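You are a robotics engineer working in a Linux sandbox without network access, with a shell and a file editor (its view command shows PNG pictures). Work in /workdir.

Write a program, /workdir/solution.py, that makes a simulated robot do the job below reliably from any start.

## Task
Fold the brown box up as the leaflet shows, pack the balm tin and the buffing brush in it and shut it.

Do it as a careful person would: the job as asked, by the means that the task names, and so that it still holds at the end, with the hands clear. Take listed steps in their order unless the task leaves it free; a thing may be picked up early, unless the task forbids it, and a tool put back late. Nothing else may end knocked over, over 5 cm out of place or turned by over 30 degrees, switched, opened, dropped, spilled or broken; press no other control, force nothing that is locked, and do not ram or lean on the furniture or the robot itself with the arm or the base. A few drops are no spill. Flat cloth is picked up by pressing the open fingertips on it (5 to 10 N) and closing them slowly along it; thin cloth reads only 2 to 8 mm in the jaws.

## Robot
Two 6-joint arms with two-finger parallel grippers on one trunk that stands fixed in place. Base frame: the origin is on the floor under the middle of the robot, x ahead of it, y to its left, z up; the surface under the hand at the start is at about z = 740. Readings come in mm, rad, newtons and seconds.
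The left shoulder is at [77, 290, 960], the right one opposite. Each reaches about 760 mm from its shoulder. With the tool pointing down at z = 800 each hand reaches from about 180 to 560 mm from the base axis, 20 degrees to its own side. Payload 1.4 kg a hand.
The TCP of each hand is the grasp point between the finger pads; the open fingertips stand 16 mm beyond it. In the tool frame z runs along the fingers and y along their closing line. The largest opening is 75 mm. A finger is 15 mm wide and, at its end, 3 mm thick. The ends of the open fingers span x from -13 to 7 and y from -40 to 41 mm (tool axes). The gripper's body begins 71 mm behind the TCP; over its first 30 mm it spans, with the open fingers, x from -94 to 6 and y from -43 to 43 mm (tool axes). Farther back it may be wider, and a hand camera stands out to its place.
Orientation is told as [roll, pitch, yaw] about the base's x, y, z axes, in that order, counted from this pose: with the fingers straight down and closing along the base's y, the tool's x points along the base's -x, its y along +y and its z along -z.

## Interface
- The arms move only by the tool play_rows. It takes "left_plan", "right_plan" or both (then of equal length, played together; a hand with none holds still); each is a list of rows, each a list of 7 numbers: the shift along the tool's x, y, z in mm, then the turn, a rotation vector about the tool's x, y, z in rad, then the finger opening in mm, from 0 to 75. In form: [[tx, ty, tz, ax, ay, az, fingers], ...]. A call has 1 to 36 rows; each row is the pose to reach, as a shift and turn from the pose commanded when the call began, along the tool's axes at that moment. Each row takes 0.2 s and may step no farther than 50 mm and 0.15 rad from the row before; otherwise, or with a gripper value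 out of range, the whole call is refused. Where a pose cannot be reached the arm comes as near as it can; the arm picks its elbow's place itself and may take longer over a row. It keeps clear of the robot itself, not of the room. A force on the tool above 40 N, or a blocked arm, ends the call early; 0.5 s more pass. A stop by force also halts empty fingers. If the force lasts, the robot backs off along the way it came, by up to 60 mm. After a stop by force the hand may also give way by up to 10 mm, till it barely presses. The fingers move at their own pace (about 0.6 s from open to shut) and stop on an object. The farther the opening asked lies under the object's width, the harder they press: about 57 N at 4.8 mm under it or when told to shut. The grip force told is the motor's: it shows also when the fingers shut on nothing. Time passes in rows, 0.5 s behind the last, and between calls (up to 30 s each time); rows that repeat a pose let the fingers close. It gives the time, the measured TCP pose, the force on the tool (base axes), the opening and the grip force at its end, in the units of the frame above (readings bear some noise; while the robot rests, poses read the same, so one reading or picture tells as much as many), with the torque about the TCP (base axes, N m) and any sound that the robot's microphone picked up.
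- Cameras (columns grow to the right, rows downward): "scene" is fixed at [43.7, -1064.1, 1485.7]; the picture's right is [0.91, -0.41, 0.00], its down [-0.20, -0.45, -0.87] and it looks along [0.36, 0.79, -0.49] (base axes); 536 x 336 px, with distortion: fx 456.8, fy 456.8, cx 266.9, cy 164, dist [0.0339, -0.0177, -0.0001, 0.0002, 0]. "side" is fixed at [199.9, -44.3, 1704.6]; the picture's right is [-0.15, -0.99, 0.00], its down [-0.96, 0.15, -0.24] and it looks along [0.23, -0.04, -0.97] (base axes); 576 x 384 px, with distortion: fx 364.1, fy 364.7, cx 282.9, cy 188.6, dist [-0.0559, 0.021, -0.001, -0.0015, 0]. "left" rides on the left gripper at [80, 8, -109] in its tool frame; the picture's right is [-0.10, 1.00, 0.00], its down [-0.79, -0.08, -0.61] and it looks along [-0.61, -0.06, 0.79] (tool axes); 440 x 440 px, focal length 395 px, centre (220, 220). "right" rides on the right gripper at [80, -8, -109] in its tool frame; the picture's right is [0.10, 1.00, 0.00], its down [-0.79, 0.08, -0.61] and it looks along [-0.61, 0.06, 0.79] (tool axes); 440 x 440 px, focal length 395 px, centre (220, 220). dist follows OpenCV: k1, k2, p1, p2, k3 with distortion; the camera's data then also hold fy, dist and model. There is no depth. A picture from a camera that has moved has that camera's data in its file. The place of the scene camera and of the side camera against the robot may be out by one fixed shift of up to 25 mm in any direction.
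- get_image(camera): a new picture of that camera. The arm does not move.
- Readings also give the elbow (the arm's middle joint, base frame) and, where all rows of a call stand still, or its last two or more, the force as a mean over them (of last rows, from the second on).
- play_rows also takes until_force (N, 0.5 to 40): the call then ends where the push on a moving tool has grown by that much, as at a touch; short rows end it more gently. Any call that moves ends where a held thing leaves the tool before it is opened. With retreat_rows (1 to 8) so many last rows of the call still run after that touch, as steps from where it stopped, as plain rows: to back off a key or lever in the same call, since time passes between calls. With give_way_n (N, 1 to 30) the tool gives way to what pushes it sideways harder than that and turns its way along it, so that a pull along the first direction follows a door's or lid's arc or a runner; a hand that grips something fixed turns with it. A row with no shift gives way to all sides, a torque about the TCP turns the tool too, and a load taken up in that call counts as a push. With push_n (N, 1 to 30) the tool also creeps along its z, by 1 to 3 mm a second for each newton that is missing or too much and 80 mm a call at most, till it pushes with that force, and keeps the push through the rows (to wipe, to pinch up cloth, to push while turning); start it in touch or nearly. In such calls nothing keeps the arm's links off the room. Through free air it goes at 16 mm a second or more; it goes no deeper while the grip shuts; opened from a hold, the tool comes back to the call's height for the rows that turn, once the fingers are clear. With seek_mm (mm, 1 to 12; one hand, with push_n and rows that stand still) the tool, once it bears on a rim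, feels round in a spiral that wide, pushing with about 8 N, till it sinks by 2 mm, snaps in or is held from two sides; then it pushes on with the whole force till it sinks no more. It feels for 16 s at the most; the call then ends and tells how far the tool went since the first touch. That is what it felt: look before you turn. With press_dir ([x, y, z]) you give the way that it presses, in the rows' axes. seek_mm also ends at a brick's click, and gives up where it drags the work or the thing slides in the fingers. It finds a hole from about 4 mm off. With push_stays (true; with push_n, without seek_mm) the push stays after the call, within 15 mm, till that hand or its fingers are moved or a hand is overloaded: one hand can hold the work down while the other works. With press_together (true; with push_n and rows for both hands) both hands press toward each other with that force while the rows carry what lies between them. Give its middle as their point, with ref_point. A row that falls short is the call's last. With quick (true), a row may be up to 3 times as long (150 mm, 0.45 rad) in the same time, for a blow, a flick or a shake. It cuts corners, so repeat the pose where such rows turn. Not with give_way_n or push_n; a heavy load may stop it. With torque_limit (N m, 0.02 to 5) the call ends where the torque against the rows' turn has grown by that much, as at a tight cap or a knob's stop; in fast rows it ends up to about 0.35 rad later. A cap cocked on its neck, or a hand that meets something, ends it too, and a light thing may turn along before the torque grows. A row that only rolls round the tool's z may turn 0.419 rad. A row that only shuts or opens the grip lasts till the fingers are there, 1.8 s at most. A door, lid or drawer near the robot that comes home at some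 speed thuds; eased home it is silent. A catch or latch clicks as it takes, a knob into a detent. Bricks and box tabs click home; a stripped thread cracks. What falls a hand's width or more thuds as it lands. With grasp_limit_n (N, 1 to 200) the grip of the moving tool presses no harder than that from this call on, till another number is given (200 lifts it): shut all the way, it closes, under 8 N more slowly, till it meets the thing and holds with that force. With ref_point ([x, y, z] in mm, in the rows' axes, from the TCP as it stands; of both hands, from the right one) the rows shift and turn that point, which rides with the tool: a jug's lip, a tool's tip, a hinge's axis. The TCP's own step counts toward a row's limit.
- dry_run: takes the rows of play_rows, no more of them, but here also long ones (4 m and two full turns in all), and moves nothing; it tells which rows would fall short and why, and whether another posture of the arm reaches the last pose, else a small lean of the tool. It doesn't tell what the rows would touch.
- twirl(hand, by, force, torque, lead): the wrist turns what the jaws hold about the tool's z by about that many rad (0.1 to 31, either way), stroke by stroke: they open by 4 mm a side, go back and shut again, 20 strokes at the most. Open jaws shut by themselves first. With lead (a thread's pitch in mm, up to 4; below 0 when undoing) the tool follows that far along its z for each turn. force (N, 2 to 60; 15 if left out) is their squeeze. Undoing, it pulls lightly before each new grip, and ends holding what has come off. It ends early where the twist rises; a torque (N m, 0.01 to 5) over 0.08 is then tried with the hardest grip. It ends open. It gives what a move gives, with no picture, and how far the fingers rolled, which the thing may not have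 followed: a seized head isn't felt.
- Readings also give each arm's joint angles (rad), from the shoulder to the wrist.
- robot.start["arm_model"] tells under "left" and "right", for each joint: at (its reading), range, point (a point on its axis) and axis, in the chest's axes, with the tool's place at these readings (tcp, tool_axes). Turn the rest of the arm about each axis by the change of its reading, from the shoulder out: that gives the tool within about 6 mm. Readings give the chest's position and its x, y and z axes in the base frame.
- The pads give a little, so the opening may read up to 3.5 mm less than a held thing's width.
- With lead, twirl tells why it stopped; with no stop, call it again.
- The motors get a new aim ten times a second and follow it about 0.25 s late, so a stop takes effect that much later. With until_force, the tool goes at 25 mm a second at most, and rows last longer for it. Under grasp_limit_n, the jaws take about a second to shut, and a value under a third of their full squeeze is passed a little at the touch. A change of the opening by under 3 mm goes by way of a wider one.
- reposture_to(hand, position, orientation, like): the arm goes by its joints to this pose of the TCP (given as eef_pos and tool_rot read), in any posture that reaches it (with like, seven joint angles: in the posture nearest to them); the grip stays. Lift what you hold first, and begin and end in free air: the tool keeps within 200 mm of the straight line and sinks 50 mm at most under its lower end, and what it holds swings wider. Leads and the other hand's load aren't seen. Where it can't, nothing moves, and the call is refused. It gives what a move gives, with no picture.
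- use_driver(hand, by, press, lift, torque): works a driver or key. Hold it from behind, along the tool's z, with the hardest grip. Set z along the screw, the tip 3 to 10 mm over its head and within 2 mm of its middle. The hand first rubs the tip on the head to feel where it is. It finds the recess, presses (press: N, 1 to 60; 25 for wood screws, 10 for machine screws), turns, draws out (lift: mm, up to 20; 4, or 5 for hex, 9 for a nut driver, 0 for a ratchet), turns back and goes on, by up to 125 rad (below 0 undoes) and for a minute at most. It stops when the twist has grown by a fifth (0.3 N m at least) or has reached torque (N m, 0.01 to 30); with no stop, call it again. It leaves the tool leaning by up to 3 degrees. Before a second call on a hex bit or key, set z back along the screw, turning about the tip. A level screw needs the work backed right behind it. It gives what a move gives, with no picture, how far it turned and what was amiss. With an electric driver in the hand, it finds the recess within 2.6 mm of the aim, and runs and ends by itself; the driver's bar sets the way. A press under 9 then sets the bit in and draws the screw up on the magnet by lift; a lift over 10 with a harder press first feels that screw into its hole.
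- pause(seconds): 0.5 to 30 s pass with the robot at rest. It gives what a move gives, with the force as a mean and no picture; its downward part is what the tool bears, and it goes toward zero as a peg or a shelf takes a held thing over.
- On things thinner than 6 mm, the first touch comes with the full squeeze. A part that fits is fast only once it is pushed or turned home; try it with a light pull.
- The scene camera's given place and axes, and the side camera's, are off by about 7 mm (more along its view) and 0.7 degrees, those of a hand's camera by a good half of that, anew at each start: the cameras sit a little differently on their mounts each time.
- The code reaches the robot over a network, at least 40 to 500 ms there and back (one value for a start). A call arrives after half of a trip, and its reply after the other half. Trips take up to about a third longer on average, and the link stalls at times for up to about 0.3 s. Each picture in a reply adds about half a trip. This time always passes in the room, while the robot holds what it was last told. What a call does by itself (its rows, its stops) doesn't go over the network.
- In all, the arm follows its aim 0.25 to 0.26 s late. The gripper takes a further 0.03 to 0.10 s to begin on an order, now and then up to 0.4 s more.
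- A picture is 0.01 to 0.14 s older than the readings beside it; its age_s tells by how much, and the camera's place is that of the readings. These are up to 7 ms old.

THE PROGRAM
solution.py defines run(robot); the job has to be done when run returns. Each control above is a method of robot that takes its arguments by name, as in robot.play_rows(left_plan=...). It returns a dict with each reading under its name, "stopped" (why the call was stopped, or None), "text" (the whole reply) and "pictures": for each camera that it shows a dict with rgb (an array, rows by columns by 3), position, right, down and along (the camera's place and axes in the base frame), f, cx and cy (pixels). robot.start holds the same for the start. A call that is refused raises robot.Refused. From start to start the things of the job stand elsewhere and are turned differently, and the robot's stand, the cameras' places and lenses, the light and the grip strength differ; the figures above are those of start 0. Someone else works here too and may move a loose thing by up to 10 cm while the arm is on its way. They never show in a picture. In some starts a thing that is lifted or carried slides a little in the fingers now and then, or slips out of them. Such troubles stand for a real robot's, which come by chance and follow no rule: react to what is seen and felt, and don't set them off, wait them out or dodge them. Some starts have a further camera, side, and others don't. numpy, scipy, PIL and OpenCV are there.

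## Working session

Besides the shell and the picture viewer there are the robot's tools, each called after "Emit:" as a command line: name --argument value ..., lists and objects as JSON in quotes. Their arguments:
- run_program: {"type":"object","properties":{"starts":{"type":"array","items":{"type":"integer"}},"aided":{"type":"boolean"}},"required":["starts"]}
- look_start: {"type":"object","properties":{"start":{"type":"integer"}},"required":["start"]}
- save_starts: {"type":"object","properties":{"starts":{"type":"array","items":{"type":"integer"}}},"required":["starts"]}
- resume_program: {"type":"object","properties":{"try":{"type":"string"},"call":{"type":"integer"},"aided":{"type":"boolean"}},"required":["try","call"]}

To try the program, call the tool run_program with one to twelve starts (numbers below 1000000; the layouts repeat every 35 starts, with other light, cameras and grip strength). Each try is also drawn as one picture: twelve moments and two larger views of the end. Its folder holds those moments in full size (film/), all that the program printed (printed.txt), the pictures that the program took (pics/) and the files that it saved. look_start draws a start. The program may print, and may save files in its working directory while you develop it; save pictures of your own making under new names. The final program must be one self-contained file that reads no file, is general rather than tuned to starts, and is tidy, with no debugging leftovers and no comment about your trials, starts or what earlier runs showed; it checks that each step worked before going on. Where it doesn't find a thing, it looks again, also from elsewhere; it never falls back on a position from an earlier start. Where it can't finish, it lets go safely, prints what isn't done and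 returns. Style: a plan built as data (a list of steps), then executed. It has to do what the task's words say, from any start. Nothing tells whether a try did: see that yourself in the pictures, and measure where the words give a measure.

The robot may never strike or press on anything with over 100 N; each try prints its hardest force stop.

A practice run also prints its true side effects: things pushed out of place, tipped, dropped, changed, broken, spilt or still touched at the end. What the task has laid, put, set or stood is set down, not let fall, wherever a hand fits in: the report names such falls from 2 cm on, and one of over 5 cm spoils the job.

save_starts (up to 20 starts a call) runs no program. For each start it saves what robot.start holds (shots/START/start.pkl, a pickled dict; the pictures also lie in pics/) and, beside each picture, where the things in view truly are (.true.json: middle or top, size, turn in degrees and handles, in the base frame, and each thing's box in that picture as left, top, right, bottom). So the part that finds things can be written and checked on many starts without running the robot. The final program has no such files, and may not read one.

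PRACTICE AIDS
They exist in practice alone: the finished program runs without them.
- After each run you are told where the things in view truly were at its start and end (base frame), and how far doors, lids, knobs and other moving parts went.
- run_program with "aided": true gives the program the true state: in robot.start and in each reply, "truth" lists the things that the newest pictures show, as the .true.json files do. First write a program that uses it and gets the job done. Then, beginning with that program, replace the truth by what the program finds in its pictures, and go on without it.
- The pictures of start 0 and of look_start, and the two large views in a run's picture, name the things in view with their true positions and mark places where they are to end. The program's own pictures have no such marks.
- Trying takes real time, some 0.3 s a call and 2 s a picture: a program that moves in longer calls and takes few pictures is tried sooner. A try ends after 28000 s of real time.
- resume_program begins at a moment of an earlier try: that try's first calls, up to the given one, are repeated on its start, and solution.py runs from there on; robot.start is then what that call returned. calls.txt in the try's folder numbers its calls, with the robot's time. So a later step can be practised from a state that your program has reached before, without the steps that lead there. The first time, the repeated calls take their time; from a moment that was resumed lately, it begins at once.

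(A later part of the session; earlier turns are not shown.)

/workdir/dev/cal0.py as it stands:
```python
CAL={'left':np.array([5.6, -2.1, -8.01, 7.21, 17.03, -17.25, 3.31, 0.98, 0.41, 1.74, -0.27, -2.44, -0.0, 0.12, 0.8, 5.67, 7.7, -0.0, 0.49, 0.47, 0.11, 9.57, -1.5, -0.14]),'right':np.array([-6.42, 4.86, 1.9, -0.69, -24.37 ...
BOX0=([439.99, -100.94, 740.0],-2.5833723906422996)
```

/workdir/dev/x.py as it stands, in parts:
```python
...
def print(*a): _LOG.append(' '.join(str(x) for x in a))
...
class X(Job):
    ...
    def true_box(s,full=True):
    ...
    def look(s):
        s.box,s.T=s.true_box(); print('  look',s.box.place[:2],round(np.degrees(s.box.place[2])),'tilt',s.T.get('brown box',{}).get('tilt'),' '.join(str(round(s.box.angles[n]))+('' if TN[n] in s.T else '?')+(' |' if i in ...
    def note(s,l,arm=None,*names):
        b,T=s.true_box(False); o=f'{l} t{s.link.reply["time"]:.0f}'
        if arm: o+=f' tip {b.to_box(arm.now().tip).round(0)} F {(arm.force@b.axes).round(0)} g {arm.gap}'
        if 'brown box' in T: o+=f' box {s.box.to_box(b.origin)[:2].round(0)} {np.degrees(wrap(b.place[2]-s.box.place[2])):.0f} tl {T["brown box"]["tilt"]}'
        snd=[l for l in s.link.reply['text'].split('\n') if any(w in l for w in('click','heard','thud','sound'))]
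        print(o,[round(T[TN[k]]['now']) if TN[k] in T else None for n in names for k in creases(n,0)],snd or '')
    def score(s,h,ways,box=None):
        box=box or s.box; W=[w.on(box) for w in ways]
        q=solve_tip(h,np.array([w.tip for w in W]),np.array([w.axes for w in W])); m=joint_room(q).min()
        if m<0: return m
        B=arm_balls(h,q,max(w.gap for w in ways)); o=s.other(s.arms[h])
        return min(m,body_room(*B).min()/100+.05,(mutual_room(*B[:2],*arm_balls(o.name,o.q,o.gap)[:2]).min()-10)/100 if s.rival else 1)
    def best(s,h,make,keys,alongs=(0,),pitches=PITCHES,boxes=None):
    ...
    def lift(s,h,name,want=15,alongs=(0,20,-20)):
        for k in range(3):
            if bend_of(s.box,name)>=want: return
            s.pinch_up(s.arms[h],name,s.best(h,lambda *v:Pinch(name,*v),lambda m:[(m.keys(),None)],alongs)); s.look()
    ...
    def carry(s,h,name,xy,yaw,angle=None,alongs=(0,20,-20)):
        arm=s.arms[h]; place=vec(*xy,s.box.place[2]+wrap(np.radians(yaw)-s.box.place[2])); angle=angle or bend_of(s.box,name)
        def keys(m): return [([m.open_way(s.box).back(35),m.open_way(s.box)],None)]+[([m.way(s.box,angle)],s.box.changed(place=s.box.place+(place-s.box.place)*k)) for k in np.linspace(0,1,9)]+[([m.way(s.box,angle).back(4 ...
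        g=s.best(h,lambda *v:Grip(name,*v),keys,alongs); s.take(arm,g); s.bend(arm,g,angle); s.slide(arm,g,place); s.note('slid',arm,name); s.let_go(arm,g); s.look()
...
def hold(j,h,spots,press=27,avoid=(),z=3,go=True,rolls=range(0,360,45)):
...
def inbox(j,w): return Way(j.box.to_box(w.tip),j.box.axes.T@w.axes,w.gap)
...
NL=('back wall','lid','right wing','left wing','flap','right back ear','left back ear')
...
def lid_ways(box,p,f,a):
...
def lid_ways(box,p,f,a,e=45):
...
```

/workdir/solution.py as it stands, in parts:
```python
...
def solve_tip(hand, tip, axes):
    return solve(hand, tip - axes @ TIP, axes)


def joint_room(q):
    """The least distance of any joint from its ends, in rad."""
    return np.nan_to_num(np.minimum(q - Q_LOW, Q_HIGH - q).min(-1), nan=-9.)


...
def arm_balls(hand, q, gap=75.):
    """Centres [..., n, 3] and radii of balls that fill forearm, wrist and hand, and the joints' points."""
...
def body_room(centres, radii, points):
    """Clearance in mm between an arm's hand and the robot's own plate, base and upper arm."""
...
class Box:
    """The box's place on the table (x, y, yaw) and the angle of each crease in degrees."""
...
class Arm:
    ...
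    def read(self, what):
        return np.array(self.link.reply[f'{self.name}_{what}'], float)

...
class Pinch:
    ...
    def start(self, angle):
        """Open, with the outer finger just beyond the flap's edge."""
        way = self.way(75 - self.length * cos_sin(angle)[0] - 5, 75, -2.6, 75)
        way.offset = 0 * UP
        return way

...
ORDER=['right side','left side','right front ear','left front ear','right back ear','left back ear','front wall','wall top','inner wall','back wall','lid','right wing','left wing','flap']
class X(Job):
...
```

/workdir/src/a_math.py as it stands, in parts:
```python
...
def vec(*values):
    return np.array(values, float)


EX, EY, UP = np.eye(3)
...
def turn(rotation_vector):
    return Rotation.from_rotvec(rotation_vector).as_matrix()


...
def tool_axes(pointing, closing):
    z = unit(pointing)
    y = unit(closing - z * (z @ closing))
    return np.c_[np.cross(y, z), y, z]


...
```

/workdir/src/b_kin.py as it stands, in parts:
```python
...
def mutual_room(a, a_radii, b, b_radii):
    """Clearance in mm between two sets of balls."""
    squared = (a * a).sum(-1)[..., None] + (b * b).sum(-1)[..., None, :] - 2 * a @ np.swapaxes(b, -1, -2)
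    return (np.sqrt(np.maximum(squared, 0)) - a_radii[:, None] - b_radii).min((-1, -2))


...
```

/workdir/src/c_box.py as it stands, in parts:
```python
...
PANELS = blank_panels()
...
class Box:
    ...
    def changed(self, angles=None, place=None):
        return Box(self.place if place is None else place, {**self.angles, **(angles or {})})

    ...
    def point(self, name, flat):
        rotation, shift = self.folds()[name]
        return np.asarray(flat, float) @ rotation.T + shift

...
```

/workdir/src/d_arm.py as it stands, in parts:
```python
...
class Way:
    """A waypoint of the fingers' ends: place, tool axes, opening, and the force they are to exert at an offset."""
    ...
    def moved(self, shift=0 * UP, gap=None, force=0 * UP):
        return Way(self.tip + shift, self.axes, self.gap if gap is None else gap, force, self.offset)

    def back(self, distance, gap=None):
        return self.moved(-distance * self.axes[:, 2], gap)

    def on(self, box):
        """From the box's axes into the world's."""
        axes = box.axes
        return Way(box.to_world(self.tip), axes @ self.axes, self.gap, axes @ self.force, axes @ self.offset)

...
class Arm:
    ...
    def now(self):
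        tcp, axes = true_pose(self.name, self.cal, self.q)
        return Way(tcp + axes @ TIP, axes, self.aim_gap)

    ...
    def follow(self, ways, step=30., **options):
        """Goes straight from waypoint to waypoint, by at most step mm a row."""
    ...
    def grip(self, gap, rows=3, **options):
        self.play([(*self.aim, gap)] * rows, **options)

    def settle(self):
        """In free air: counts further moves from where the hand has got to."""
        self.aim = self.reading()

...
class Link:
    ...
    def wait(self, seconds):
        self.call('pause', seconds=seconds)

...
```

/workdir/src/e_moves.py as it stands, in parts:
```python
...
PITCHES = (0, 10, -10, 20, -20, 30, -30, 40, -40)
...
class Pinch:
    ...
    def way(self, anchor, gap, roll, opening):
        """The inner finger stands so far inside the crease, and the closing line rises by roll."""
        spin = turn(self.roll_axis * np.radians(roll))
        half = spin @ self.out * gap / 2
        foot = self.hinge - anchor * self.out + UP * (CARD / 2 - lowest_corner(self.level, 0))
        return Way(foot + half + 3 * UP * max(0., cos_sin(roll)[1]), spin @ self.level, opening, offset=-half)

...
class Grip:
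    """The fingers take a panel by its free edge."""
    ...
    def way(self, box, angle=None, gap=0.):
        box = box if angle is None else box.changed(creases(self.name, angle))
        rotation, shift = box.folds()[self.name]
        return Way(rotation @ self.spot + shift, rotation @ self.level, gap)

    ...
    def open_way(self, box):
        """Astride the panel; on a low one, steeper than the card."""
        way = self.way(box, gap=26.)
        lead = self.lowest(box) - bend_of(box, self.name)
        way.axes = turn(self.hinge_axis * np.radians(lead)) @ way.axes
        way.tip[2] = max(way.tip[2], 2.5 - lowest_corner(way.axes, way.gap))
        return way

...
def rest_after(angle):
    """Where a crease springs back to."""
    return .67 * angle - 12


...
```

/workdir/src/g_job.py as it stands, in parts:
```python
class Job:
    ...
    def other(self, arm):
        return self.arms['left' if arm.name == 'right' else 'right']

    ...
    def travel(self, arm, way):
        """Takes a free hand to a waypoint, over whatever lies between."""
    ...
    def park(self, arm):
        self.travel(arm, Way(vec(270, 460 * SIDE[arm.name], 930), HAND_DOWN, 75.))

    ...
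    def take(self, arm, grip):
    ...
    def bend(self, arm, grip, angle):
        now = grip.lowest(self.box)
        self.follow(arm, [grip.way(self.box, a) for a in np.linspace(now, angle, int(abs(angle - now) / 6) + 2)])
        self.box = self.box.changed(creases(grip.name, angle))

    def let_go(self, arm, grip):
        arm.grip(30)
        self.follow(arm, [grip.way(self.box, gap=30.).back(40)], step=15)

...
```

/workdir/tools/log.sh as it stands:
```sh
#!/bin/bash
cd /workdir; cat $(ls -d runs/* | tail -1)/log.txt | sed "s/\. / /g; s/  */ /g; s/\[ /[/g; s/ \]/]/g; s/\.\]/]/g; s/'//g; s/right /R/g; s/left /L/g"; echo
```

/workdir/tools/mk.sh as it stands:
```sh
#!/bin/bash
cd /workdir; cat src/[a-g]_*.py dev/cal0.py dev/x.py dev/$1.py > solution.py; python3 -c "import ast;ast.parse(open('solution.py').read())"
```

Emit:
resume_program --try "048_start0" --call 336 --aided true

```text
start 0: the program ran to its end; ended at 648 s after 63 calls; force stops 0; side effects: none; picture: runs/050_start0/film.png
truly, at the start (base frame, mm): brown box middle [440.0, -101.0, 741.0], turned -148.0 degrees; balm tin middle [366.0, 123.0, 752.0], turned 37.0 degrees; brown box inside top [441.0, -103.0, 743.0], turned -148.0 degrees; buffing brush middle [637.0, 54.0, 754.0], turned 19.0 degrees; brown box right side middle [344.0, -161.0, 741.0], turned to 0.0 degrees (shut 90.0, open 0.0); brown box right front ear middle [294.0, -81.0, 741.0], turned to -0.0 degrees (shut 90.0, open 0.0); brown box inner wall middle [364.0, 19.0, 741.0], turned to 0.0 degrees (shut 90.0, open 0.0); brown box wall top middle [377.0, -1.0, 741.0], turned to -0.0 degrees (shut 90.0, open 0.0); brown box right back ear middle [394.0, -240.0, 741.0], turned to 0.0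 degrees (shut 90.0, open 0.0); brown box front wall middle [391.0, -22.0, 741.0], turned to -0.0 degrees (shut 90.0, open 0.0); brown box left front ear middle [485.0, 39.0, 741.0], turned to -0.0 degrees (shut 90.0, open 0.0); brown box back wall middle [490.0, -180.0, 741.0], turned to -0.0 degrees (shut 90.0, open 0.0); brown box right lid wing middle [450.0, -312.0, 741.0], turned to 0.0 degrees (shut 90.0, open 0.0); brown box lid middle [536.0, -255.0, 741.0], turned to 0.0 degrees (shut 90.0, open 0.0); brown box left side middle [536.0, -41.0, 741.0], turned to 0.0 degrees (shut 90.0, open 0.0); brown box left back ear middle [585.0, -120.0, 741.0], turned to 0.0 degrees (shut 90.0, open 0.0)
truly, at the end (base frame, mm): brown box middle [431.0, -25.0, 742.0], turned 174.0 degrees; balm tin middle [366.0, 123.0, 752.0], turned 37.0 degrees; brown box inside top [431.0, -27.0, 743.0], turned 174.0 degrees; buffing brush middle [637.0, 54.0, 754.0], turned 19.0 degrees; brown box right side middle [340.0, -16.0, 763.0], turned to 88.6 degrees (shut 90.0, open 0.0); brown box right front ear middle [373.0, 50.0, 764.0], turned to 89.5 degrees (shut 90.0, open 0.0); brown box wall top middle [438.0, 43.0, 785.0], turned to 80.8 degrees (shut 90.0, open 0.0); brown box inner wall middle [438.0, 39.0, 764.0], turned to 98.1 degrees (shut 90.0, open 0.0); brown box lid flap middle [407.0, -269.0, 789.0], turned to 74.6 degrees (shut 90.0, open 0.0); brown box front wall middle [438.0, 47.0, 763.0], turned to 89.4 degrees (shut 90.0, open 0.0); brown box right back ear middle [356.0, -93.0, 763.0], turned to 74.0 degrees (shut 90.0, open 0.0); brown box lid middle [413.0, -204.0, 757.0], turned to 13.2 degrees (shut 90.0, open 0.0); brown box back wall middle [422.0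, -118.0, 741.0], turned to -0.0 degrees (shut 90.0, open 0.0); brown box left lid wing middle [507.0, -212.0, 771.0], turned to 63.2 degrees (shut 90.0, open 0.0); brown box right lid wing middle [320.0, -194.0, 772.0], turned to 64.9 degrees (shut 90.0, open 0.0); brown box left side middle [523.0, -34.0, 763.0], turned to 88.5 degrees (shut 90.0, open 0.0)
truly, parts that move: brown box right side turns from 90 (shut) to 0 (open) degrees: 0 at the start, 0 to 88.7 on the way, 88.6 at the end; brown box right front ear turns from 90 (shut) to 0 (open) degrees: -0 at the start, -0 to 89.5 on the way, 89.5 at the end; brown box inner wall turns from 90 (shut) to 0 (open) degrees: 0 at the start, 0 to 98.1 on the way, 98.1 at the end; brown box wall top turns from 90 (shut) to 0 (open) degrees: -0 at the start, -0 to 80.8 on the way, 80.8 at the end; brown box right back ear turns from 90 (shut) to 0 (open) degrees: 0 at the start, 0 to 74 on the way, 74 at the end; brown box front wall turns from 90 (shut) to 0 (open) degrees: -0 at the start, -0 to 89.4 on the way, 89.4 at the end; brown box left front ear turns from 90 (shut) to 0 (open) degrees: -0 at the start, -0 to 89.6 on the way, 89.6 at the end; brown box back wall turns from 90 (shut) to 0 (open) degrees: -0 at the start, -0.1 to 10.3 on the way, -0 at the end
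```

```bash
cd /workdir; tools/log.sh; tail -1 $(ls -d runs/* | tail -1)/calls.txt
```

```text
 look [435 -59] 173 tilt 0 89 92 | 0? 90 74 66 | 89 81 98 | 0 0 | 65 64 0?
best R[0.1 0 -1 0]
touch t558 tip [-1 252 1] F [1 -1 15] g 74.5 box [0 0] 0 tl 0 [1] 
pushed t560 tip [1 253 -0] F [-2 0 25] g 74.5 box [0 0] 0 tl 0 [1] 
 [-0.7 0.4 -4.11] []
closed t566 tip [1 249 -0] F [-2 1 23] g 67.1 box [-0 4] 0 tl 0 [1] 
rolled t571 tip [2 243 12] F [-0 0 27] g 60.0 box [-0 4] 0 tl 0 [50] 
held t574 tip [2 244 12] F [-2 -1 26] g 58.5 box [-0 4] 0 tl 0 [49] 
 look [435 -62] 173 tilt 0 89 92 | 0? 90? 74 66 | 89 81 98 | 0 0 | 65 64 24
best R[0.1 0 1 0]
taken t586 tip [-1 270 17] F [-2 2 -0] g 1.6 box [0 -2] 0 tl 0 [32] 
top t591 tip [-2 226 17] F [3 2 4] g 1.6 box [5 2] 2 tl 0 [146] 
f0 t593 tip [-2 234 21] F [-4 -4 1] g 8.3 box [5 -0] 1 tl 0 [125] 
f1 t595 tip [-0 239 19] F [-3 -1 1] g 13.2 box [6 -6] 1 tl 0 [112] 
f2 t596 tip [-3 252 12] F [-4 -1 -2] g 22.9 box [6 -31] 1 tl 0 [80] 
f3 t598 tip [-4 245 13] F [-2 -1 -2] g 32.0 box [6 -31] 1 tl 0 [75] 
f4 t599 tip [-5 244 5] F [1 1 3] g 32.0 box [6 -33] 1 tl 0 [75] 
f5 t601 tip [-4 243 3] F [1 1 16] g 32.2 box [6 -34] 1 tl 0 [74] 
held t606 tip [-4 243 3] F [0 2 16] g 32.2 box [6 -34] 1 tl 0 [74] 
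 look [433 -28] 174 tilt 0 89 92 | 0? 90? 74 66 | 89 81 98 | 0 0 | 65 63 74
best R[0.1 0 1 0]
hold [0.08 15 225 46 6.33 30 0]
holding t623 tip [40 -6 -8] F [0 -4 28] g 0.0 box [0 0] 0 tl 0 [] 
 look [433 -28] 174 tilt 0 89 92 | 0? 90? 74 66 | 89 81 98 | 0 0 | 65 63 74
taken t631 tip [-1 252 23] F [3 2 4] g 1.7 box [-0 1] 0 tl 0 [74] 
b15 t633 tip [-2 243 55] F [2 1 -2] g 1.7 box [-0 1] 0 tl 0 [5, 7, 65, 63, 78, 74, 66] 
b30 t634 tip [-1 225 90] F [4 4 0] g 1.7 box [-1 1] 0 tl 0 [10, 16, 65, 63, 78, 74, 66] 
b48 t636 tip [-0 194 121] F [3 6 0] g 1.9 box [-1 1] 0 tl 0 [10, 34, 65, 63, 78, 74, 67] 
 look [431 -25] 174 tilt 0 89 88 | 90 90? 74 67 | 89 81 98 | 0 13 | 65 63 75
399 648.2 s pause
```

```bash
cd /workdir; cat > dev/e42.py <<'EOF'
def main(j,L,R):
    j.look()
    j.lift('right','flap'); g=j.best('right',lambda *v:Grip('flap',*v),lambda m:[(m.keys(j.box,147),None)])
    for top,waits in((110,[.5]),(110,[10]),(110,[30]),(110,[30]*4),(147,[.5]),(147,[10]),(147,[30]*2),(147,[30]*6)):
        j.take(R,g); j.bend(R,g,top)
        for w in waits: j.link.wait(w)
        j.note('top',R,'flap'); j.bend(R,g,rest_after(top)+8); j.let_go(R,g); j.note(f'{top} {sum(waits)}',None,'flap'); j.link.wait(10); j.look()
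EOF
sed -i "s/^def print(\*a): .*/def print(*a):\n    if not (a and str(a[0]).split(' ')[0] in QUIET): _LOG.append(' '.join(str(x) for x in a))\nQUIET={'touch','pushed','closed','rolled','taken'}/; s/; print(j.link.reply\['text'\]\[:0\].*$//" dev/x.py; tools/mk.sh e42
```

```text
(no output)
```

Emit:
resume_program --try "048_start0" --call 336 --aided true

```text
start 0: the program ran to its end; ended at 1221 s after 148 calls; force stops 0; side effects: none; picture: runs/051_start0/film.png
truly, at the start (base frame, mm): brown box middle [440.0, -101.0, 741.0], turned -148.0 degrees; balm tin middle [366.0, 123.0, 752.0], turned 37.0 degrees; brown box inside top [441.0, -103.0, 743.0], turned -148.0 degrees; buffing brush middle [637.0, 54.0, 754.0], turned 19.0 degrees; brown box right side middle [344.0, -161.0, 741.0], turned to 0.0 degrees (shut 90.0, open 0.0); brown box right front ear middle [294.0, -81.0, 741.0], turned to -0.0 degrees (shut 90.0, open 0.0); brown box inner wall middle [364.0, 19.0, 741.0], turned to 0.0 degrees (shut 90.0, open 0.0); brown box wall top middle [377.0, -1.0, 741.0], turned to -0.0 degrees (shut 90.0, open 0.0); brown box right back ear middle [394.0, -240.0, 741.0], turned to 0.0 degrees (shut 90.0, open 0.0); brown box front wall middle [391.0, -22.0, 741.0], turned to -0.0 degrees (shut 90.0, open 0.0); brown box left front ear middle [485.0, 39.0, 741.0], turned to -0.0 degrees (shut 90.0, open 0.0); brown box back wall middle [490.0, -180.0, 741.0], turned to -0.0 degrees (shut 90.0, open 0.0); brown box right lid wing middle [450.0, -312.0, 741.0], turned to 0.0 degrees (shut 90.0, open 0.0); brown box lid middle [536.0, -255.0, 741.0], turned to 0.0 degrees (shut 90.0, open 0.0); brown box left side middle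 [536.0, -41.0, 741.0], turned to 0.0 degrees (shut 90.0, open 0.0); brown box left back ear middle [585.0, -120.0, 741.0], turned to 0.0 degrees (shut 90.0, open 0.0)
truly, at the end (base frame, mm): brown box middle [430.0, -79.0, 741.0], turned 170.0 degrees; balm tin middle [366.0, 123.0, 752.0], turned 37.0 degrees; brown box inside top [430.0, -80.0, 743.0], turned 170.0 degrees; buffing brush middle [637.0, 54.0, 754.0], turned 19.0 degrees; brown box lid flap middle [385.0, -323.0, 759.0], turned to 87.3 degrees (shut 90.0, open 0.0); brown box lid middle [397.0, -257.0, 742.0], turned to 0.0 degrees (shut 90.0, open 0.0); brown box left lid wing middle [489.0, -277.0, 756.0], turned to 63.8 degrees (shut 90.0, open 0.0); brown box right lid wing middle [304.0, -243.0, 756.0], turned to 64.5 degrees (shut 90.0, open 0.0); brown box back wall middle [413.0, -170.0, 741.0], turned to 0.0 degrees (shut 90.0, open 0.0); brown box left back ear middle [483.0, -168.0, 762.0], turned to 66.2 degrees (shut 90.0, open 0.0); brown box right back ear middle [349.0, -140.0, 763.0], turned to 73.6 degrees (shut 90.0, open 0.0); brown box left side middle [519.0, -95.0, 763.0], turned to 91.8 degrees (shut 90.0, open 0.0); brown box right side middle [339.0, -62.0, 763.0], turned to 88.6 degrees (shut 90.0, open 0.0); brown box inner wall middle [442.0, -15.0, 764.0], turned to 98.1 degrees (shut 90.0, open 0.0); brown box wall top middle [442.0, -11.0, 785.0], turned to 80.8 degrees (shut 90.0, open 0.0); brown box front wall middle [443.0, -8.0, 763.0], turned to 89.4 degrees (shut 90.0, open 0.0)
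truly, parts that move: brown box right side turns from 90 (shut) to 0 (open) degrees: 0 at the start, 0 to 88.7 on the way, 88.6 at the end; brown box right front ear turns from 90 (shut) to 0 (open) degrees: -0 at the start, -0 to -0 on the way, -0 at the end; brown box inner wall turns from 90 (shut) to 0 (open) degrees: 0 at the start, 0 to 98.1 on the way, 98.1 at the end; brown box wall top turns from 90 (shut) to 0 (open) degrees: -0 at the start, -0 to 80.8 on the way, 80.8 at the end; brown box right back ear turns from 90 (shut) to 0 (open) degrees: 0 at the start, 0 to 74 on the way, 73.6 at the end; brown box front wall turns from 90 (shut) to 0 (open) degrees: -0 at the start, -0 to 89.4 on the way, 89.4 at the end; brown box left front ear turns from 90 (shut) to 0 (open) degrees: -0 at the start, -0 to 89.6 on the way, 89.6 at the end; brown box back wall turns from 90 (shut) to 0 (open) degrees: -0 at the start, -0.1 to 0.1 on the way, 0 at the end
```

```bash
cd /workdir; tools/log.sh; tail -1 $(ls -d runs/* | tail -1)/calls.txt
```

```text
 look [435 -59] 173 tilt 0 89 92 | 0? 90 74 66 | 89 81 98 | 0 0 | 65 64 0?
best R[0.1 0 -1 0]
held t574 tip [2 244 12] F [-2 -1 26] g 58.5 box [-0 4] 0 tl 0 [49] 
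 look [435 -62] 173 tilt 0 89 92 | 0? 90? 74 66 | 89 81 98 | 0 0 | 65 64 24
best R[0.1 0 1 0]
top t591 tip [-1 242 25] F [0 -1 8] g 1.9 box [3 -5] 1 tl 0 [108] 
110 0.5 t597 box [-6 0] -1 tl 0 [57] 
 look [441 -63] 172 tilt 0 89 92 | 0? 90? 74 66 | 89 81 98 | 0 0 | 65 64 57
top t629 tip [-4 242 22] F [0 -1 1] g 2.0 box [8 -8] 1 tl 0 [108] 
110 10 t634 box [3 -1] 0 tl 0 [63] 
 look [438 -62] 172 tilt 0 89 92 | 0? 90? 74 66 | 89 81 98 | 0 0 | 65 64 63
top t686 tip [3 242 21] F [1 -0 1] g 1.9 box [1 -9] 1 tl 0 [107] 
110 30 t691 box [-5 -1] 0 tl 0 [63] 
 look [443 -62] 172 tilt 0 89 92 | 0? 90? 74 66 | 89 81 98 | 0 0 | 65 64 63
top t835 tip [-6 242 23] F [0 -1 4] g 1.9 box [10 -8] 1 tl 0 [108] 
110 120 t841 box [2 -2] 0 tl 0 [64] 
 look [441 -60] 172 tilt 0 89 92 | 0? 90? 74 66 | 89 81 98 | 0 0 | 65 64 64
top t864 tip [0 232 13] F [5 4 3] g 1.8 box [1 -5] 1 tl 0 [146] 
147 0.5 t870 box [-1 4] -1 tl 0 [79] 
 look [441 -64] 171 tilt 0 89 92 | 0? 90? 74 66 | 89 81 98 | 0 0 | 65 64 79
top t902 tip [2 229 15] F [3 3 4] g 1.7 box [3 -2] 2 tl 0 [146] 
147 10 t908 box [4 7] 0 tl 0 [87] 
 look [436 -70] 171 tilt 0 89 92 | 0? 90? 74 66 | 89 81 98 | 0 0 | 65 64 87
top t991 tip [-4 231 14] F [-0 -1 2] g 2.1 box [5 -4] 1 tl 0 [146] 
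147 60 t996 box [4 4] -1 tl 0 [87] 
 look [431 -73] 170 tilt 0 89 91 | 0? 90? 74 66 | 89 81 98 | 0 0 | 65 64 87
top t1202 tip [2 231 14] F [-0 -0 2] g 2.3 box [-0 -4] 2 tl 0 [146] 
147 180 t1208 box [-0 6] 0 tl 0 [87] 
 look [430 -79] 170 tilt 0 89 92 | 0? 90? 74 66 | 89 81 98 | 0 0 | 64 64 87
484 1220.5 s pause
```

```bash
cd /workdir; cat >> dev/x.py <<'EOF'
def sweep_ways(box,p,f,a,e=60):
    axes=turn(-EX*np.radians(90-e))@turn(EY*np.radians(p))@tool_axes(-UP,f*EY); W=[]; f0=box.angles['flap']
    for ang,reach,off in((f0,26,14),(f0,26,3),(105,25,3),(120,24,3),(135,23,3),(150,22,3),(165,20,3),(176,18,3)):
        touch=box.changed({'flap':ang}).point('flap',(a,247.5+reach,0)); th=np.radians(ang); n=vec(0,np.sin(th),-np.cos(th))
        W.append(Way(touch+off*n,axes,0,-n*(0 if off>5 else 7 if ang<170 else 18)))
    return W
EOF
cat > dev/e43.py <<'EOF'
def main(j,L,R):
    j.look()
    W=j.best('right',lambda *v:sweep_ways(j.box,*v),lambda m:[(m,None)])
    hold(j,'left',[(0,30),(30,30),(-30,30),(0,0),(30,0),(-30,0)],avoid=W); j.look()
    j.travel(R,W[0].moved(40*UP).on(j.box)); j.follow(R,[W[0].moved(6*UP)],step=10); R.settle()
    for k,w in enumerate(W):
        j.follow(R,[w],step=6); j.note(f'w{k} {w.tip[1:].round()}',R,'flap','lid')
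    j.link.wait(8); j.note('held',R,'flap')
    j.follow(R,[w.moved() for w in W[-2:0:-1]]+[W[0].moved(5*EY),W[0].moved(5*EY+40*UP)],step=8); R.settle(); j.look()
    def keys(m): return [m.open_way(j.box).back(35),m.open_way(j.box)]+[m.way(j.box.changed({'lid':b,'flap':j.box.angles['flap']-b/3})) for b in(15,30,55)]
    g=j.best('right',lambda *v:Grip('flap',*v),lambda m:[(keys(m),None)])
    j.take(R,g)
    for w in keys(g)[2:]:
        j.follow(R,[w],step=8); j.note(f'b',R,*NL)
    j.link.wait(6); j.box=j.box.changed({'lid':20}); j.follow(R,[g.way(j.box)],step=8); j.let_go(R,g); R.settle()
    L.settle(); j.follow(L,[inbox(j,L.now()).moved(60*UP)]); L.settle(); j.look()
EOF
tools/mk.sh e43
```

```text
(no output)
```

Emit:
resume_program --try "051_start0" --call 484 --aided true

```text
start 0: the program ran to its end; ended at 1265 s after 31 calls; force stops 0; side effects: kit box is still touched; picture: runs/052_start0/film.png
truly, at the start (base frame, mm): brown box middle [440.0, -101.0, 741.0], turned -148.0 degrees; balm tin middle [366.0, 123.0, 752.0], turned 37.0 degrees; brown box inside top [441.0, -103.0, 743.0], turned -148.0 degrees; buffing brush middle [637.0, 54.0, 754.0], turned 19.0 degrees; brown box right side middle [344.0, -161.0, 741.0], turned to 0.0 degrees (shut 90.0, open 0.0); brown box right front ear middle [294.0, -81.0, 741.0], turned to -0.0 degrees (shut 90.0, open 0.0); brown box inner wall middle [364.0, 19.0, 741.0], turned to 0.0 degrees (shut 90.0, open 0.0); brown box wall top middle [377.0, -1.0, 741.0], turned to -0.0 degrees (shut 90.0, open 0.0); brown box right back ear middle [394.0, -240.0, 741.0], turned to 0.0 degrees (shut 90.0, open 0.0); brown box front wall middle [391.0, -22.0, 741.0], turned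 to -0.0 degrees (shut 90.0, open 0.0); brown box left front ear middle [485.0, 39.0, 741.0], turned to -0.0 degrees (shut 90.0, open 0.0); brown box back wall middle [490.0, -180.0, 741.0], turned to -0.0 degrees (shut 90.0, open 0.0); brown box right lid wing middle [450.0, -312.0, 741.0], turned to 0.0 degrees (shut 90.0, open 0.0); brown box lid middle [536.0, -255.0, 741.0], turned to 0.0 degrees (shut 90.0, open 0.0); brown box left side middle [536.0, -41.0, 741.0], turned to 0.0 degrees (shut 90.0, open 0.0); brown box left back ear middle [585.0, -120.0, 741.0], turned to 0.0 degrees (shut 90.0, open 0.0)
truly, at the end (base frame, mm): brown box middle [430.0, -79.0, 741.0], turned 170.0 degrees; balm tin middle [366.0, 123.0, 752.0], turned 37.0 degrees; brown box inside top [430.0, -80.0, 743.0], turned 170.0 degrees; buffing brush middle [637.0, 54.0, 754.0], turned 19.0 degrees; brown box right side middle [340.0, -62.0, 763.0], turned to 88.6 degrees (shut 90.0, open 0.0); brown box lid flap middle [386.0, -318.0, 758.0], turned to 103.2 degrees (shut 90.0, open 0.0); brown box inner wall middle [442.0, -15.0, 764.0], turned to 98.1 degrees (shut 90.0, open 0.0); brown box front wall middle [443.0, -8.0, 763.0], turned to 89.4 degrees (shut 90.0, open 0.0); brown box wall top middle [443.0, -11.0, 785.0], turned to 80.8 degrees (shut 90.0, open 0.0); brown box right back ear middle [349.0, -140.0, 763.0], turned to 73.6 degrees (shut 90.0, open 0.0); brown box back wall middle [413.0, -170.0, 741.0], turned to 0.1 degrees (shut 90.0, open 0.0); brown box lid middle [397.0, -257.0, 742.0], turned to -0.1 degrees (shut 90.0, open 0.0); brown box left side middle [519.0, -95.0, 763.0], turned to 91.7 degrees (shut 90.0, open 0.0); brown box left back ear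 middle [483.0, -168.0, 762.0], turned to 66.2 degrees (shut 90.0, open 0.0); brown box left lid wing middle [489.0, -277.0, 756.0], turned to 63.8 degrees (shut 90.0, open 0.0); brown box right lid wing middle [304.0, -242.0, 756.0], turned to 64.5 degrees (shut 90.0, open 0.0)
truly, parts that move: brown box right side turns from 90 (shut) to 0 (open) degrees: 0 at the start, 0 to 88.7 on the way, 88.6 at the end; brown box right front ear turns from 90 (shut) to 0 (open) degrees: -0 at the start, -0 to -0 on the way, -0 at the end; brown box inner wall turns from 90 (shut) to 0 (open) degrees: 0 at the start, 0 to 98.1 on the way, 98.1 at the end; brown box wall top turns from 90 (shut) to 0 (open) degrees: -0 at the start, -0 to 80.8 on the way, 80.8 at the end; brown box right back ear turns from 90 (shut) to 0 (open) degrees: 0 at the start, 0 to 74 on the way, 73.6 at the end; brown box front wall turns from 90 (shut) to 0 (open) degrees: -0 at the start, -0 to 89.4 on the way, 89.4 at the end; brown box left front ear turns from 90 (shut) to 0 (open) degrees: -0 at the start, -0 to 89.6 on the way, 89.6 at the end; brown box back wall turns from 90 (shut) to 0 (open) degrees: -0 at the start, -0.1 to 0.2 on the way, 0.1 at the end
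ERR
```

```bash
cd /workdir; tools/log.sh; tail -1 $(ls -d runs/* | tail -1)/calls.txt
```

```text
 look [430 -79] 170 tilt 0 89 92 | 0? 0? 74 66 | 89 81 98 | 0 0 | 64 64 87
best R[0.1 0 -1 0]
hold [0.1 0 45 124.11 9.45 30 0]
holding t1234 tip [36 -7 -8] F [4 -0 29] g 0.0 box [0 0] 0 tl 0 [] 
 look [430 -79] 170 tilt 0 89 92 | 0? 0? 74 66 | 89 81 98 | 0 0 | 64 64 87
w0 [264 27] t1242 tip [-0 264 26] F [-0 0 1] g 0.2 box [0 0] 0 tl 0 [87, 0] 
w1 [253 27] t1243 tip [2 244 29] F [-5 3 -2] g 0.2 box [0 0] 0 tl 0 [102, 0] 
w2 [245 27] t1244 tip [2 237 27] F [-4 4 -4] g 0.2 box [0 0] 0 tl 0 [117, 0] 
w3 [239 25] t1245 tip [2 232 24] F [-3 3 -2] g 0.2 box [0 0] 0 tl 0 [130, 0] 
w4 [234 21] t1246 tip [1 230 21] F [-1 3 2] g 0.2 box [0 0] 0 tl 0 [135, 0] 
w5 [231 16] t1248 tip [1 227 17] F [1 1 6] g 0.2 box [0 0] 0 tl 0 [145, 0] 
w6 [229 11] t1249 tip [1 226 12] F [-1 1 5] g 0.2 box [0 0] 0 tl 0 [157, 0] 
w7 [230 7] t1250 tip [2 226 5] F [-2 2 17] g 0.2 box [0 0] 0 tl 0 [172, 0] 
held t1259 tip [2 226 5] F [-2 0 16] g 0.2 box [0 0] 0 tl 0 [172] 
 look [430 -79] 170 tilt 0 89 92 | 0? 0? 74 66 | 89 81 98 | 0 0 | 64 64 103
best R[-0.14 0 1 0]
Trouble(infeasible) [(run, 789), (main, 882), (best, 770)] []
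515 1265.1 s pause
```

```bash
cd /workdir; cat > dev/e44.py <<'EOF'
def main(j,L,R):
    j.box=j.true_box(False)[0]; L.aim_gap=R.aim_gap=0; j.box=j.box.changed({'flap':103,'right side':89,'left side':90,'right wing':64,'left wing':64}); f0=103
    def keys(m): return [m.way(j.box,95,26.).back(35),m.way(j.box,95,26.)]+[m.way(j.box.changed({'lid':b,'flap':f})) for b,f in((15,85),(30,75),(52,65))]
    g=j.best('right',lambda *v:Grip('flap',*v),lambda m:[(keys(m),None)]); K=keys(g)
    j.travel(R,K[0].on(j.box)); j.follow(R,[K[1]],step=6); R.grip(0)
    for w in K[2:]:
        j.follow(R,[w],step=8); j.note(f'b',R,*NL)
    j.link.wait(4); j.box=j.box.changed({'lid':20,'flap':95}); j.follow(R,[g.way(j.box)],step=8); j.let_go(R,g); R.settle()
    L.settle(); j.follow(L,[inbox(j,L.now()).moved(60*UP)]); L.settle(); j.look()
    j.park(R)
    j.carry('left','left side',(455,-20),180,90) if 0 else 0
    j.rival=False
    o=[]
    for e in (40,50,60):
      for p in PITCHES:
        for f in(1,-1):
            W=lid_ways(j.box,p,f,0,e); o.append((round(j.score('right',W),2),e,p,f))
    print(sorted(o)[::-1][:8])
EOF
tools/mk.sh e44
```

```text
(no output)
```

Emit:
resume_program --try "052_start0" --call 515 --aided true

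```text
start 0: the program ran to its end; ended at 1265 s after 0 calls; force stops 0; side effects: kit box is still touched; picture: runs/053_start0/film.png
truly, at the start (base frame, mm): brown box middle [440.0, -101.0, 741.0], turned -148.0 degrees; balm tin middle [366.0, 123.0, 752.0], turned 37.0 degrees; brown box inside top [441.0, -103.0, 743.0], turned -148.0 degrees; buffing brush middle [637.0, 54.0, 754.0], turned 19.0 degrees; brown box right side middle [344.0, -161.0, 741.0], turned to 0.0 degrees (shut 90.0, open 0.0); brown box right front ear middle [294.0, -81.0, 741.0], turned to -0.0 degrees (shut 90.0, open 0.0); brown box inner wall middle [364.0, 19.0, 741.0], turned to 0.0 degrees (shut 90.0, open 0.0); brown box wall top middle [377.0, -1.0, 741.0], turned to -0.0 degrees (shut 90.0, open 0.0); brown box right back ear middle [394.0, -240.0, 741.0], turned to 0.0 degrees (shut 90.0, open 0.0); brown box front wall middle [391.0, -22.0, 741.0], turned to -0.0 degrees (shut 90.0, open 0.0); brown box left front ear middle [485.0, 39.0, 741.0], turned to -0.0 degrees (shut 90.0, open 0.0); brown box back wall middle [490.0, -180.0, 741.0], turned to -0.0 degrees (shut 90.0, open 0.0); brown box right lid wing middle [450.0, -312.0, 741.0], turned to 0.0 degrees (shut 90.0, open 0.0); brown box lid middle [536.0, -255.0, 741.0], turned to 0.0 degrees (shut 90.0, open 0.0); brown box left side middle [536.0, -41.0, 741.0], turned to 0.0 degrees (shut 90.0, open 0.0); brown box left back ear middle [585.0, -120.0, 741.0], turned to 0.0 degrees (shut 90.0, open 0.0)
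truly, at the end (base frame, mm): brown box middle [430.0, -79.0, 741.0], turned 170.0 degrees; balm tin middle [366.0, 123.0, 752.0], turned 37.0 degrees; brown box inside top [430.0, -80.0, 743.0], turned 170.0 degrees; buffing brush middle [637.0, 54.0, 754.0], turned 19.0 degrees; brown box right side middle [340.0, -62.0, 763.0], turned to 88.6 degrees (shut 90.0, open 0.0); brown box lid flap middle [386.0, -318.0, 758.0], turned to 103.2 degrees (shut 90.0, open 0.0); brown box inner wall middle [442.0, -15.0, 764.0], turned to 98.1 degrees (shut 90.0, open 0.0); brown box front wall middle [443.0, -8.0, 763.0], turned to 89.4 degrees (shut 90.0, open 0.0); brown box wall top middle [443.0, -11.0, 785.0], turned to 80.8 degrees (shut 90.0, open 0.0); brown box right back ear middle [349.0, -140.0, 763.0], turned to 73.6 degrees (shut 90.0, open 0.0); brown box back wall middle [413.0, -170.0, 741.0], turned to 0.1 degrees (shut 90.0, open 0.0); brown box lid middle [397.0, -257.0, 742.0], turned to -0.1 degrees (shut 90.0, open 0.0); brown box left side middle [519.0, -95.0, 763.0], turned to 91.7 degrees (shut 90.0, open 0.0); brown box left back ear middle [483.0, -168.0, 762.0], turned to 66.2 degrees (shut 90.0, open 0.0); brown box left lid wing middle [489.0, -277.0, 756.0], turned to 63.8 degrees (shut 90.0, open 0.0); brown box right lid wing middle [304.0, -242.0, 756.0], turned to 64.5 degrees (shut 90.0, open 0.0)
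truly, parts that move: brown box right side turns from 90 (shut) to 0 (open) degrees: 0 at the start, 0 to 88.6 on the way, 88.6 at the end; brown box right front ear turns from 90 (shut) to 0 (open) degrees: -0 at the start, -0 to -0 on the way, -0 at the end; brown box inner wall turns from 90 (shut) to 0 (open) degrees: 0 at the start, 0 to 98.1 on the way, 98.1 at the end; brown box wall top turns from 90 (shut) to 0 (open) degrees: -0 at the start, -0 to 80.8 on the way, 80.8 at the end; brown box right back ear turns from 90 (shut) to 0 (open) degrees: 0 at the start, 0 to 73.6 on the way, 73.6 at the end; brown box front wall turns from 90 (shut) to 0 (open) degrees: -0 at the start, -0 to 89.4 on the way, 89.4 at the end; brown box left front ear turns from 90 (shut) to 0 (open) degrees: -0 at the start, -0 to -0 on the way, -0 at the end; brown box back wall turns from 90 (shut) to 0 (open) degrees: -0 at the start, -0 to 0.2 on the way, 0.1 at the end
ERR
```

```bash
cd /workdir; tools/log.sh; tail -1 $(ls -d runs/* | tail -1)/calls.txt
```

```text
best R[-0.12 10 1 0]
Trouble(infeasible) [(run, 789), (main, 875), (best, 770)] []
515 1265.1 s pause
```

```bash
cd /workdir; cat > dev/off.py <<'EOF'
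import pickle,sys
exec(open('/workdir/solution.py').read())
import builtins; print=builtins.print
class FR: start=pickle.load(open('/workdir/shots/0/start.pkl','rb')); Refused=Exception
j=X(FR()); j.rival=False
j.box=Box((430,-79,np.radians(170)),dict(zip(ORDER,[89,89,90,90,74,66,89,81,98,0,0,64,64,103])))
EOF
cat > /tmp/t.py <<'EOF'
exec(open('/workdir/dev/off.py').read())
def keys(m): return [m.way(j.box,95,26.).back(35),m.way(j.box,95,26.)]+[m.way(j.box.changed({'lid':b,'flap':f})) for b,f in((15,85),(30,75),(52,65))]
for f in (1,-1):
    K=keys(Grip('flap',0,f,0)); W=[w.on(j.box) for w in K]
    q=solve_tip('right',np.array([w.tip for w in W]),np.array([w.axes for w in W])); print(q, joint_room(q), body_room(*arm_balls('right',q)))
j.box=j.box.changed({'lid':18})
for place in ((430,-79,170),(450,0,180),(480,-20,190),(430,0,180),(430,0,200),(430,40,180),(400,0,200)):
    j.box=j.box.changed(place=(*place[:2],np.radians(place[2])))
    o=[(round(j.score('right',lid_ways(j.box,p,f,0,e)),2),e,p,f) for e in (40,50,60) for p in PITCHES for f in (1,-1)]
    print(place,[tuple(map(float,x)) for x in sorted(o)[::-1][:3]])
EOF
python3 /tmp/t.py
```

```text
[[-0.03  0.56  1.79  0.8   1.66  0.15]
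 [-0.03  0.63  1.84  0.69  1.66  0.14]
 [ 0.02  0.58  1.77  0.83  1.74  0.2 ]
 [ 0.1   0.56  1.67  0.98  1.82  0.29]
 [ 0.27  0.67  1.4   1.28  1.99  0.5 ]] [0.73 0.85 0.71 0.55 0.25] [121.07 113.64 123.07 122.33 112.61]
[[ 0.02  0.28  2.22  0.66  1.66 -2.95]
 [ 0.01  0.37  2.27  0.52  1.66 -2.96]
 [ 0.08  0.3   2.19  0.69  1.74 -2.88]
 [ 0.18  0.28  2.09  0.86  1.82 -2.77]
 [ 0.39  0.4   1.83  1.18  1.96 -2.52]] [-0.89 -0.9  -0.82 -0.71 -0.46] [104.49 103.96 106.27 112.97 136.04]
(430, -79, 170) [(0.83, 60.0, 10.0, -1.0), (0.8, 50.0, 10.0, -1.0), (0.66, 60.0, 20.0, -1.0)]
(450, 0, 180) [(1.0, 60.0, 20.0, -1.0), (0.82, 60.0, 30.0, -1.0), (0.82, 50.0, 30.0, -1.0)]
(480, -20, 190) [(0.92, 60.0, 30.0, -1.0), (0.91, 60.0, 40.0, -1.0), (0.82, 60.0, 20.0, -1.0)]
(430, 0, 180) [(0.94, 60.0, 20.0, -1.0), (0.83, 60.0, 10.0, -1.0), (0.82, 50.0, 10.0, -1.0)]
(430, 0, 200) [(0.88, 60.0, 30.0, -1.0), (0.85, 60.0, 40.0, -1.0), (0.74, 60.0, 20.0, -1.0)]
(430, 40, 180) [(0.92, 60.0, 20.0, -1.0), (0.87, 60.0, 10.0, -1.0), (0.84, 50.0, 20.0, -1.0)]
(400, 0, 200) [(0.88, 60.0, 30.0, -1.0), (0.82, 60.0, 20.0, -1.0), (0.77, 50.0, 20.0, -1.0)]
```

```bash
cd /workdir; cat >> dev/x.py <<'EOF'
def grab(j,h,avoid,names=('right side','left side'),ys=(-45,)):
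    w0=j.other(j.arms[h]).name; j.rival=False; W=[w.on(j.box) for w in avoid]; AB=arm_balls(w0,solve_tip(w0,np.array([w.tip for w in W]),np.array([w.axes for w in W])),0)[:2]; o=[]
    for n in names:
      for y in ys:
        for p in PITCHES:
            for f in(1,-1):
                g=Grip(n,p,f,y*PANELS[n].along[1]); K=[g.open_way(j.box),g.open_way(j.box).back(35)]; s=j.score(h,K)
                if s<0 or K[0].axes[1,2]<0.3: continue
                v=K[0].on(j.box); m=np.nanmin(mutual_room(*AB,*arm_balls(h,solve_tip(h,v.tip,v.axes),0)[:2])); o.append((min(.1,s,(m-15)/200)+abs(p)*1e-4,m,p,f,n,g))
    r=max(o,key=lambda x:x[0]); print('grab',r[:-1]); g=r[-1]; j.rival=True; arm=j.arms[h]
    j.take(arm,g); j.follow(arm,[g.way(j.box).moved(force=-14*UP)]*2); j.note('grabbed',arm); return g
EOF
cat > dev/e44.py <<'EOF'
def main(j,L,R):
    j.box=j.true_box(False)[0]; L.aim_gap=R.aim_gap=0; j.box=j.box.changed({'flap':103,'right side':89,'left side':90,'right wing':64,'left wing':64}); f0=103
    L.settle(); j.follow(L,[inbox(j,L.now()).moved(70*UP)]); L.settle()
    def keys(m): return [m.way(j.box,95,26.).back(35),m.way(j.box,95,26.)]+[m.way(j.box.changed({'lid':b,'flap':f})) for b,f in((15,85),(30,75),(52,65))]
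    j.rival=False; g=j.best('right',lambda *v:Grip('flap',*v),lambda m:[(keys(m),None)]); K=keys(g)
    gg=grab(j,'left',K+lid_ways(j.box.changed({'lid':18}),0,-1,0,50)[:9])
    j.travel(R,K[0].on(j.box)); j.follow(R,[K[1]],step=6); R.grip(0)
    for w in K[2:]:
        j.follow(R,[w],step=8); j.note(f'b',R,*NL)
    j.link.wait(4); j.box=j.box.changed({'lid':20,'flap':95}); j.follow(R,[g.way(j.box)],step=8); j.let_go(R,g); R.settle(); j.look()
    W=lid_ways(j.box,0,-1,0,50)
    j.travel(R,W[0].moved(40*UP).on(j.box)); j.follow(R,[W[0].moved(6*UP)],step=10); R.settle()
    for k,w in enumerate(W):
        if k==9: j.let_go(L,gg); j.follow(L,[gg.way(j.box,gap=30.).back(90)]); j.note('L off',R,*NL)
        j.follow(R,[w],step=10); j.note(f'w{k} {w.tip[1:].round()}',R,*NL)
    j.follow(R,[W[-1],W[-1].moved(force=-12*UP)],step=5); j.note('down',R,*NL); j.link.wait(8)
    j.follow(R,[W[-1].moved(40*UP)],step=4); j.note('off',R,*NL); j.link.wait(10); j.look()
EOF
tools/mk.sh e44
```

```text
(no output)
```

Emit:
resume_program --try "052_start0" --call 515 --aided true

```text
start 0: the program ran to its end; ended at 1357 s after 49 calls; force stops 0; side effects: none; picture: runs/054_start0/film.png
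truly, at the start (base frame, mm): brown box middle [440.0, -101.0, 741.0], turned -148.0 degrees; balm tin middle [366.0, 123.0, 752.0], turned 37.0 degrees; brown box inside top [441.0, -103.0, 743.0], turned -148.0 degrees; buffing brush middle [637.0, 54.0, 754.0], turned 19.0 degrees; brown box right side middle [344.0, -161.0, 741.0], turned to 0.0 degrees (shut 90.0, open 0.0); brown box right front ear middle [294.0, -81.0, 741.0], turned to -0.0 degrees (shut 90.0, open 0.0); brown box inner wall middle [364.0, 19.0, 741.0], turned to 0.0 degrees (shut 90.0, open 0.0); brown box wall top middle [377.0, -1.0, 741.0], turned to -0.0 degrees (shut 90.0, open 0.0); brown box right back ear middle [394.0, -240.0, 741.0], turned to 0.0 degrees (shut 90.0, open 0.0); brown box front wall middle [391.0, -22.0, 741.0], turned to -0.0 degrees (shut 90.0, open 0.0); brown box left front ear middle [485.0, 39.0, 741.0], turned to -0.0 degrees (shut 90.0, open 0.0); brown box back wall middle [490.0, -180.0, 741.0], turned to -0.0 degrees (shut 90.0, open 0.0); brown box right lid wing middle [450.0, -312.0, 741.0], turned to 0.0 degrees (shut 90.0, open 0.0); brown box lid middle [536.0, -255.0, 741.0], turned to 0.0 degrees (shut 90.0, open 0.0); brown box left side middle [536.0, -41.0, 741.0], turned to 0.0 degrees (shut 90.0, open 0.0); brown box left back ear middle [585.0, -120.0, 741.0], turned to 0.0 degrees (shut 90.0, open 0.0)
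truly, at the end (base frame, mm): brown box middle [431.0, -63.0, 742.0], turned 165.0 degrees; balm tin middle [366.0, 123.0, 752.0], turned 37.0 degrees; brown box inside top [430.0, -65.0, 743.0], turned 165.0 degrees; buffing brush middle [637.0, 54.0, 754.0], turned 19.0 degrees; brown box wall top middle [448.0, 4.0, 785.0], turned to 81.9 degrees (shut 90.0, open 0.0); brown box inner wall middle [447.0, 0.0, 764.0], turned to 97.1 degrees (shut 90.0, open 0.0); brown box front wall middle [449.0, 7.0, 763.0], turned to 89.4 degrees (shut 90.0, open 0.0); brown box left side middle [520.0, -86.0, 764.0], turned to 88.6 degrees (shut 90.0, open 0.0); brown box right side middle [342.0, -39.0, 764.0], turned to 89.5 degrees (shut 90.0, open 0.0); brown box left back ear middle [478.0, -155.0, 764.0], turned to 68.1 degrees (shut 90.0, open 0.0); brown box right back ear middle [346.0, -118.0, 764.0], turned to 73.7 degrees (shut 90.0, open 0.0); brown box back wall middle [407.0, -153.0, 742.0], turned to -1.2 degrees (shut 90.0, open 0.0); brown box lid middle [387.0, -230.0, 774.0], turned to 30.4 degrees (shut 90.0, open 0.0); brown box left lid wing middle [479.0, -249.0, 788.0], turned to 63.8 degrees (shut 90.0, open 0.0); brown box right lid wing middle [297.0, -201.0, 788.0], turned to 64.5 degrees (shut 90.0, open 0.0); brown box lid flap middle [375.0, -276.0, 821.0], turned to 97.9 degrees (shut 90.0, open 0.0)
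truly, parts that move: brown box right side turns from 90 (shut) to 0 (open) degrees: 0 at the start, 0 to 89.6 on the way, 89.5 at the end; brown box right front ear turns from 90 (shut) to 0 (open) degrees: -0 at the start, -0 to -0 on the way, -0 at the end; brown box inner wall turns from 90 (shut) to 0 (open) degrees: 0 at the start, 0 to 98.1 on the way, 97.1 at the end; brown box wall top turns from 90 (shut) to 0 (open) degrees: -0 at the start, -0 to 81.9 on the way, 81.9 at the end; brown box right back ear turns from 90 (shut) to 0 (open) degrees: 0 at the start, 0 to 73.7 on the way, 73.7 at the end; brown box front wall turns from 90 (shut) to 0 (open) degrees: -0 at the start, -0 to 89.4 on the way, 89.4 at the end; brown box left front ear turns from 90 (shut) to 0 (open) degrees: -0 at the start, -0 to -0 on the way, -0 at the end; brown box back wall turns from 90 (shut) to 0 (open) degrees: -0 at the start, -1.2 to 11.1 on the way, -1.2 at the end
```

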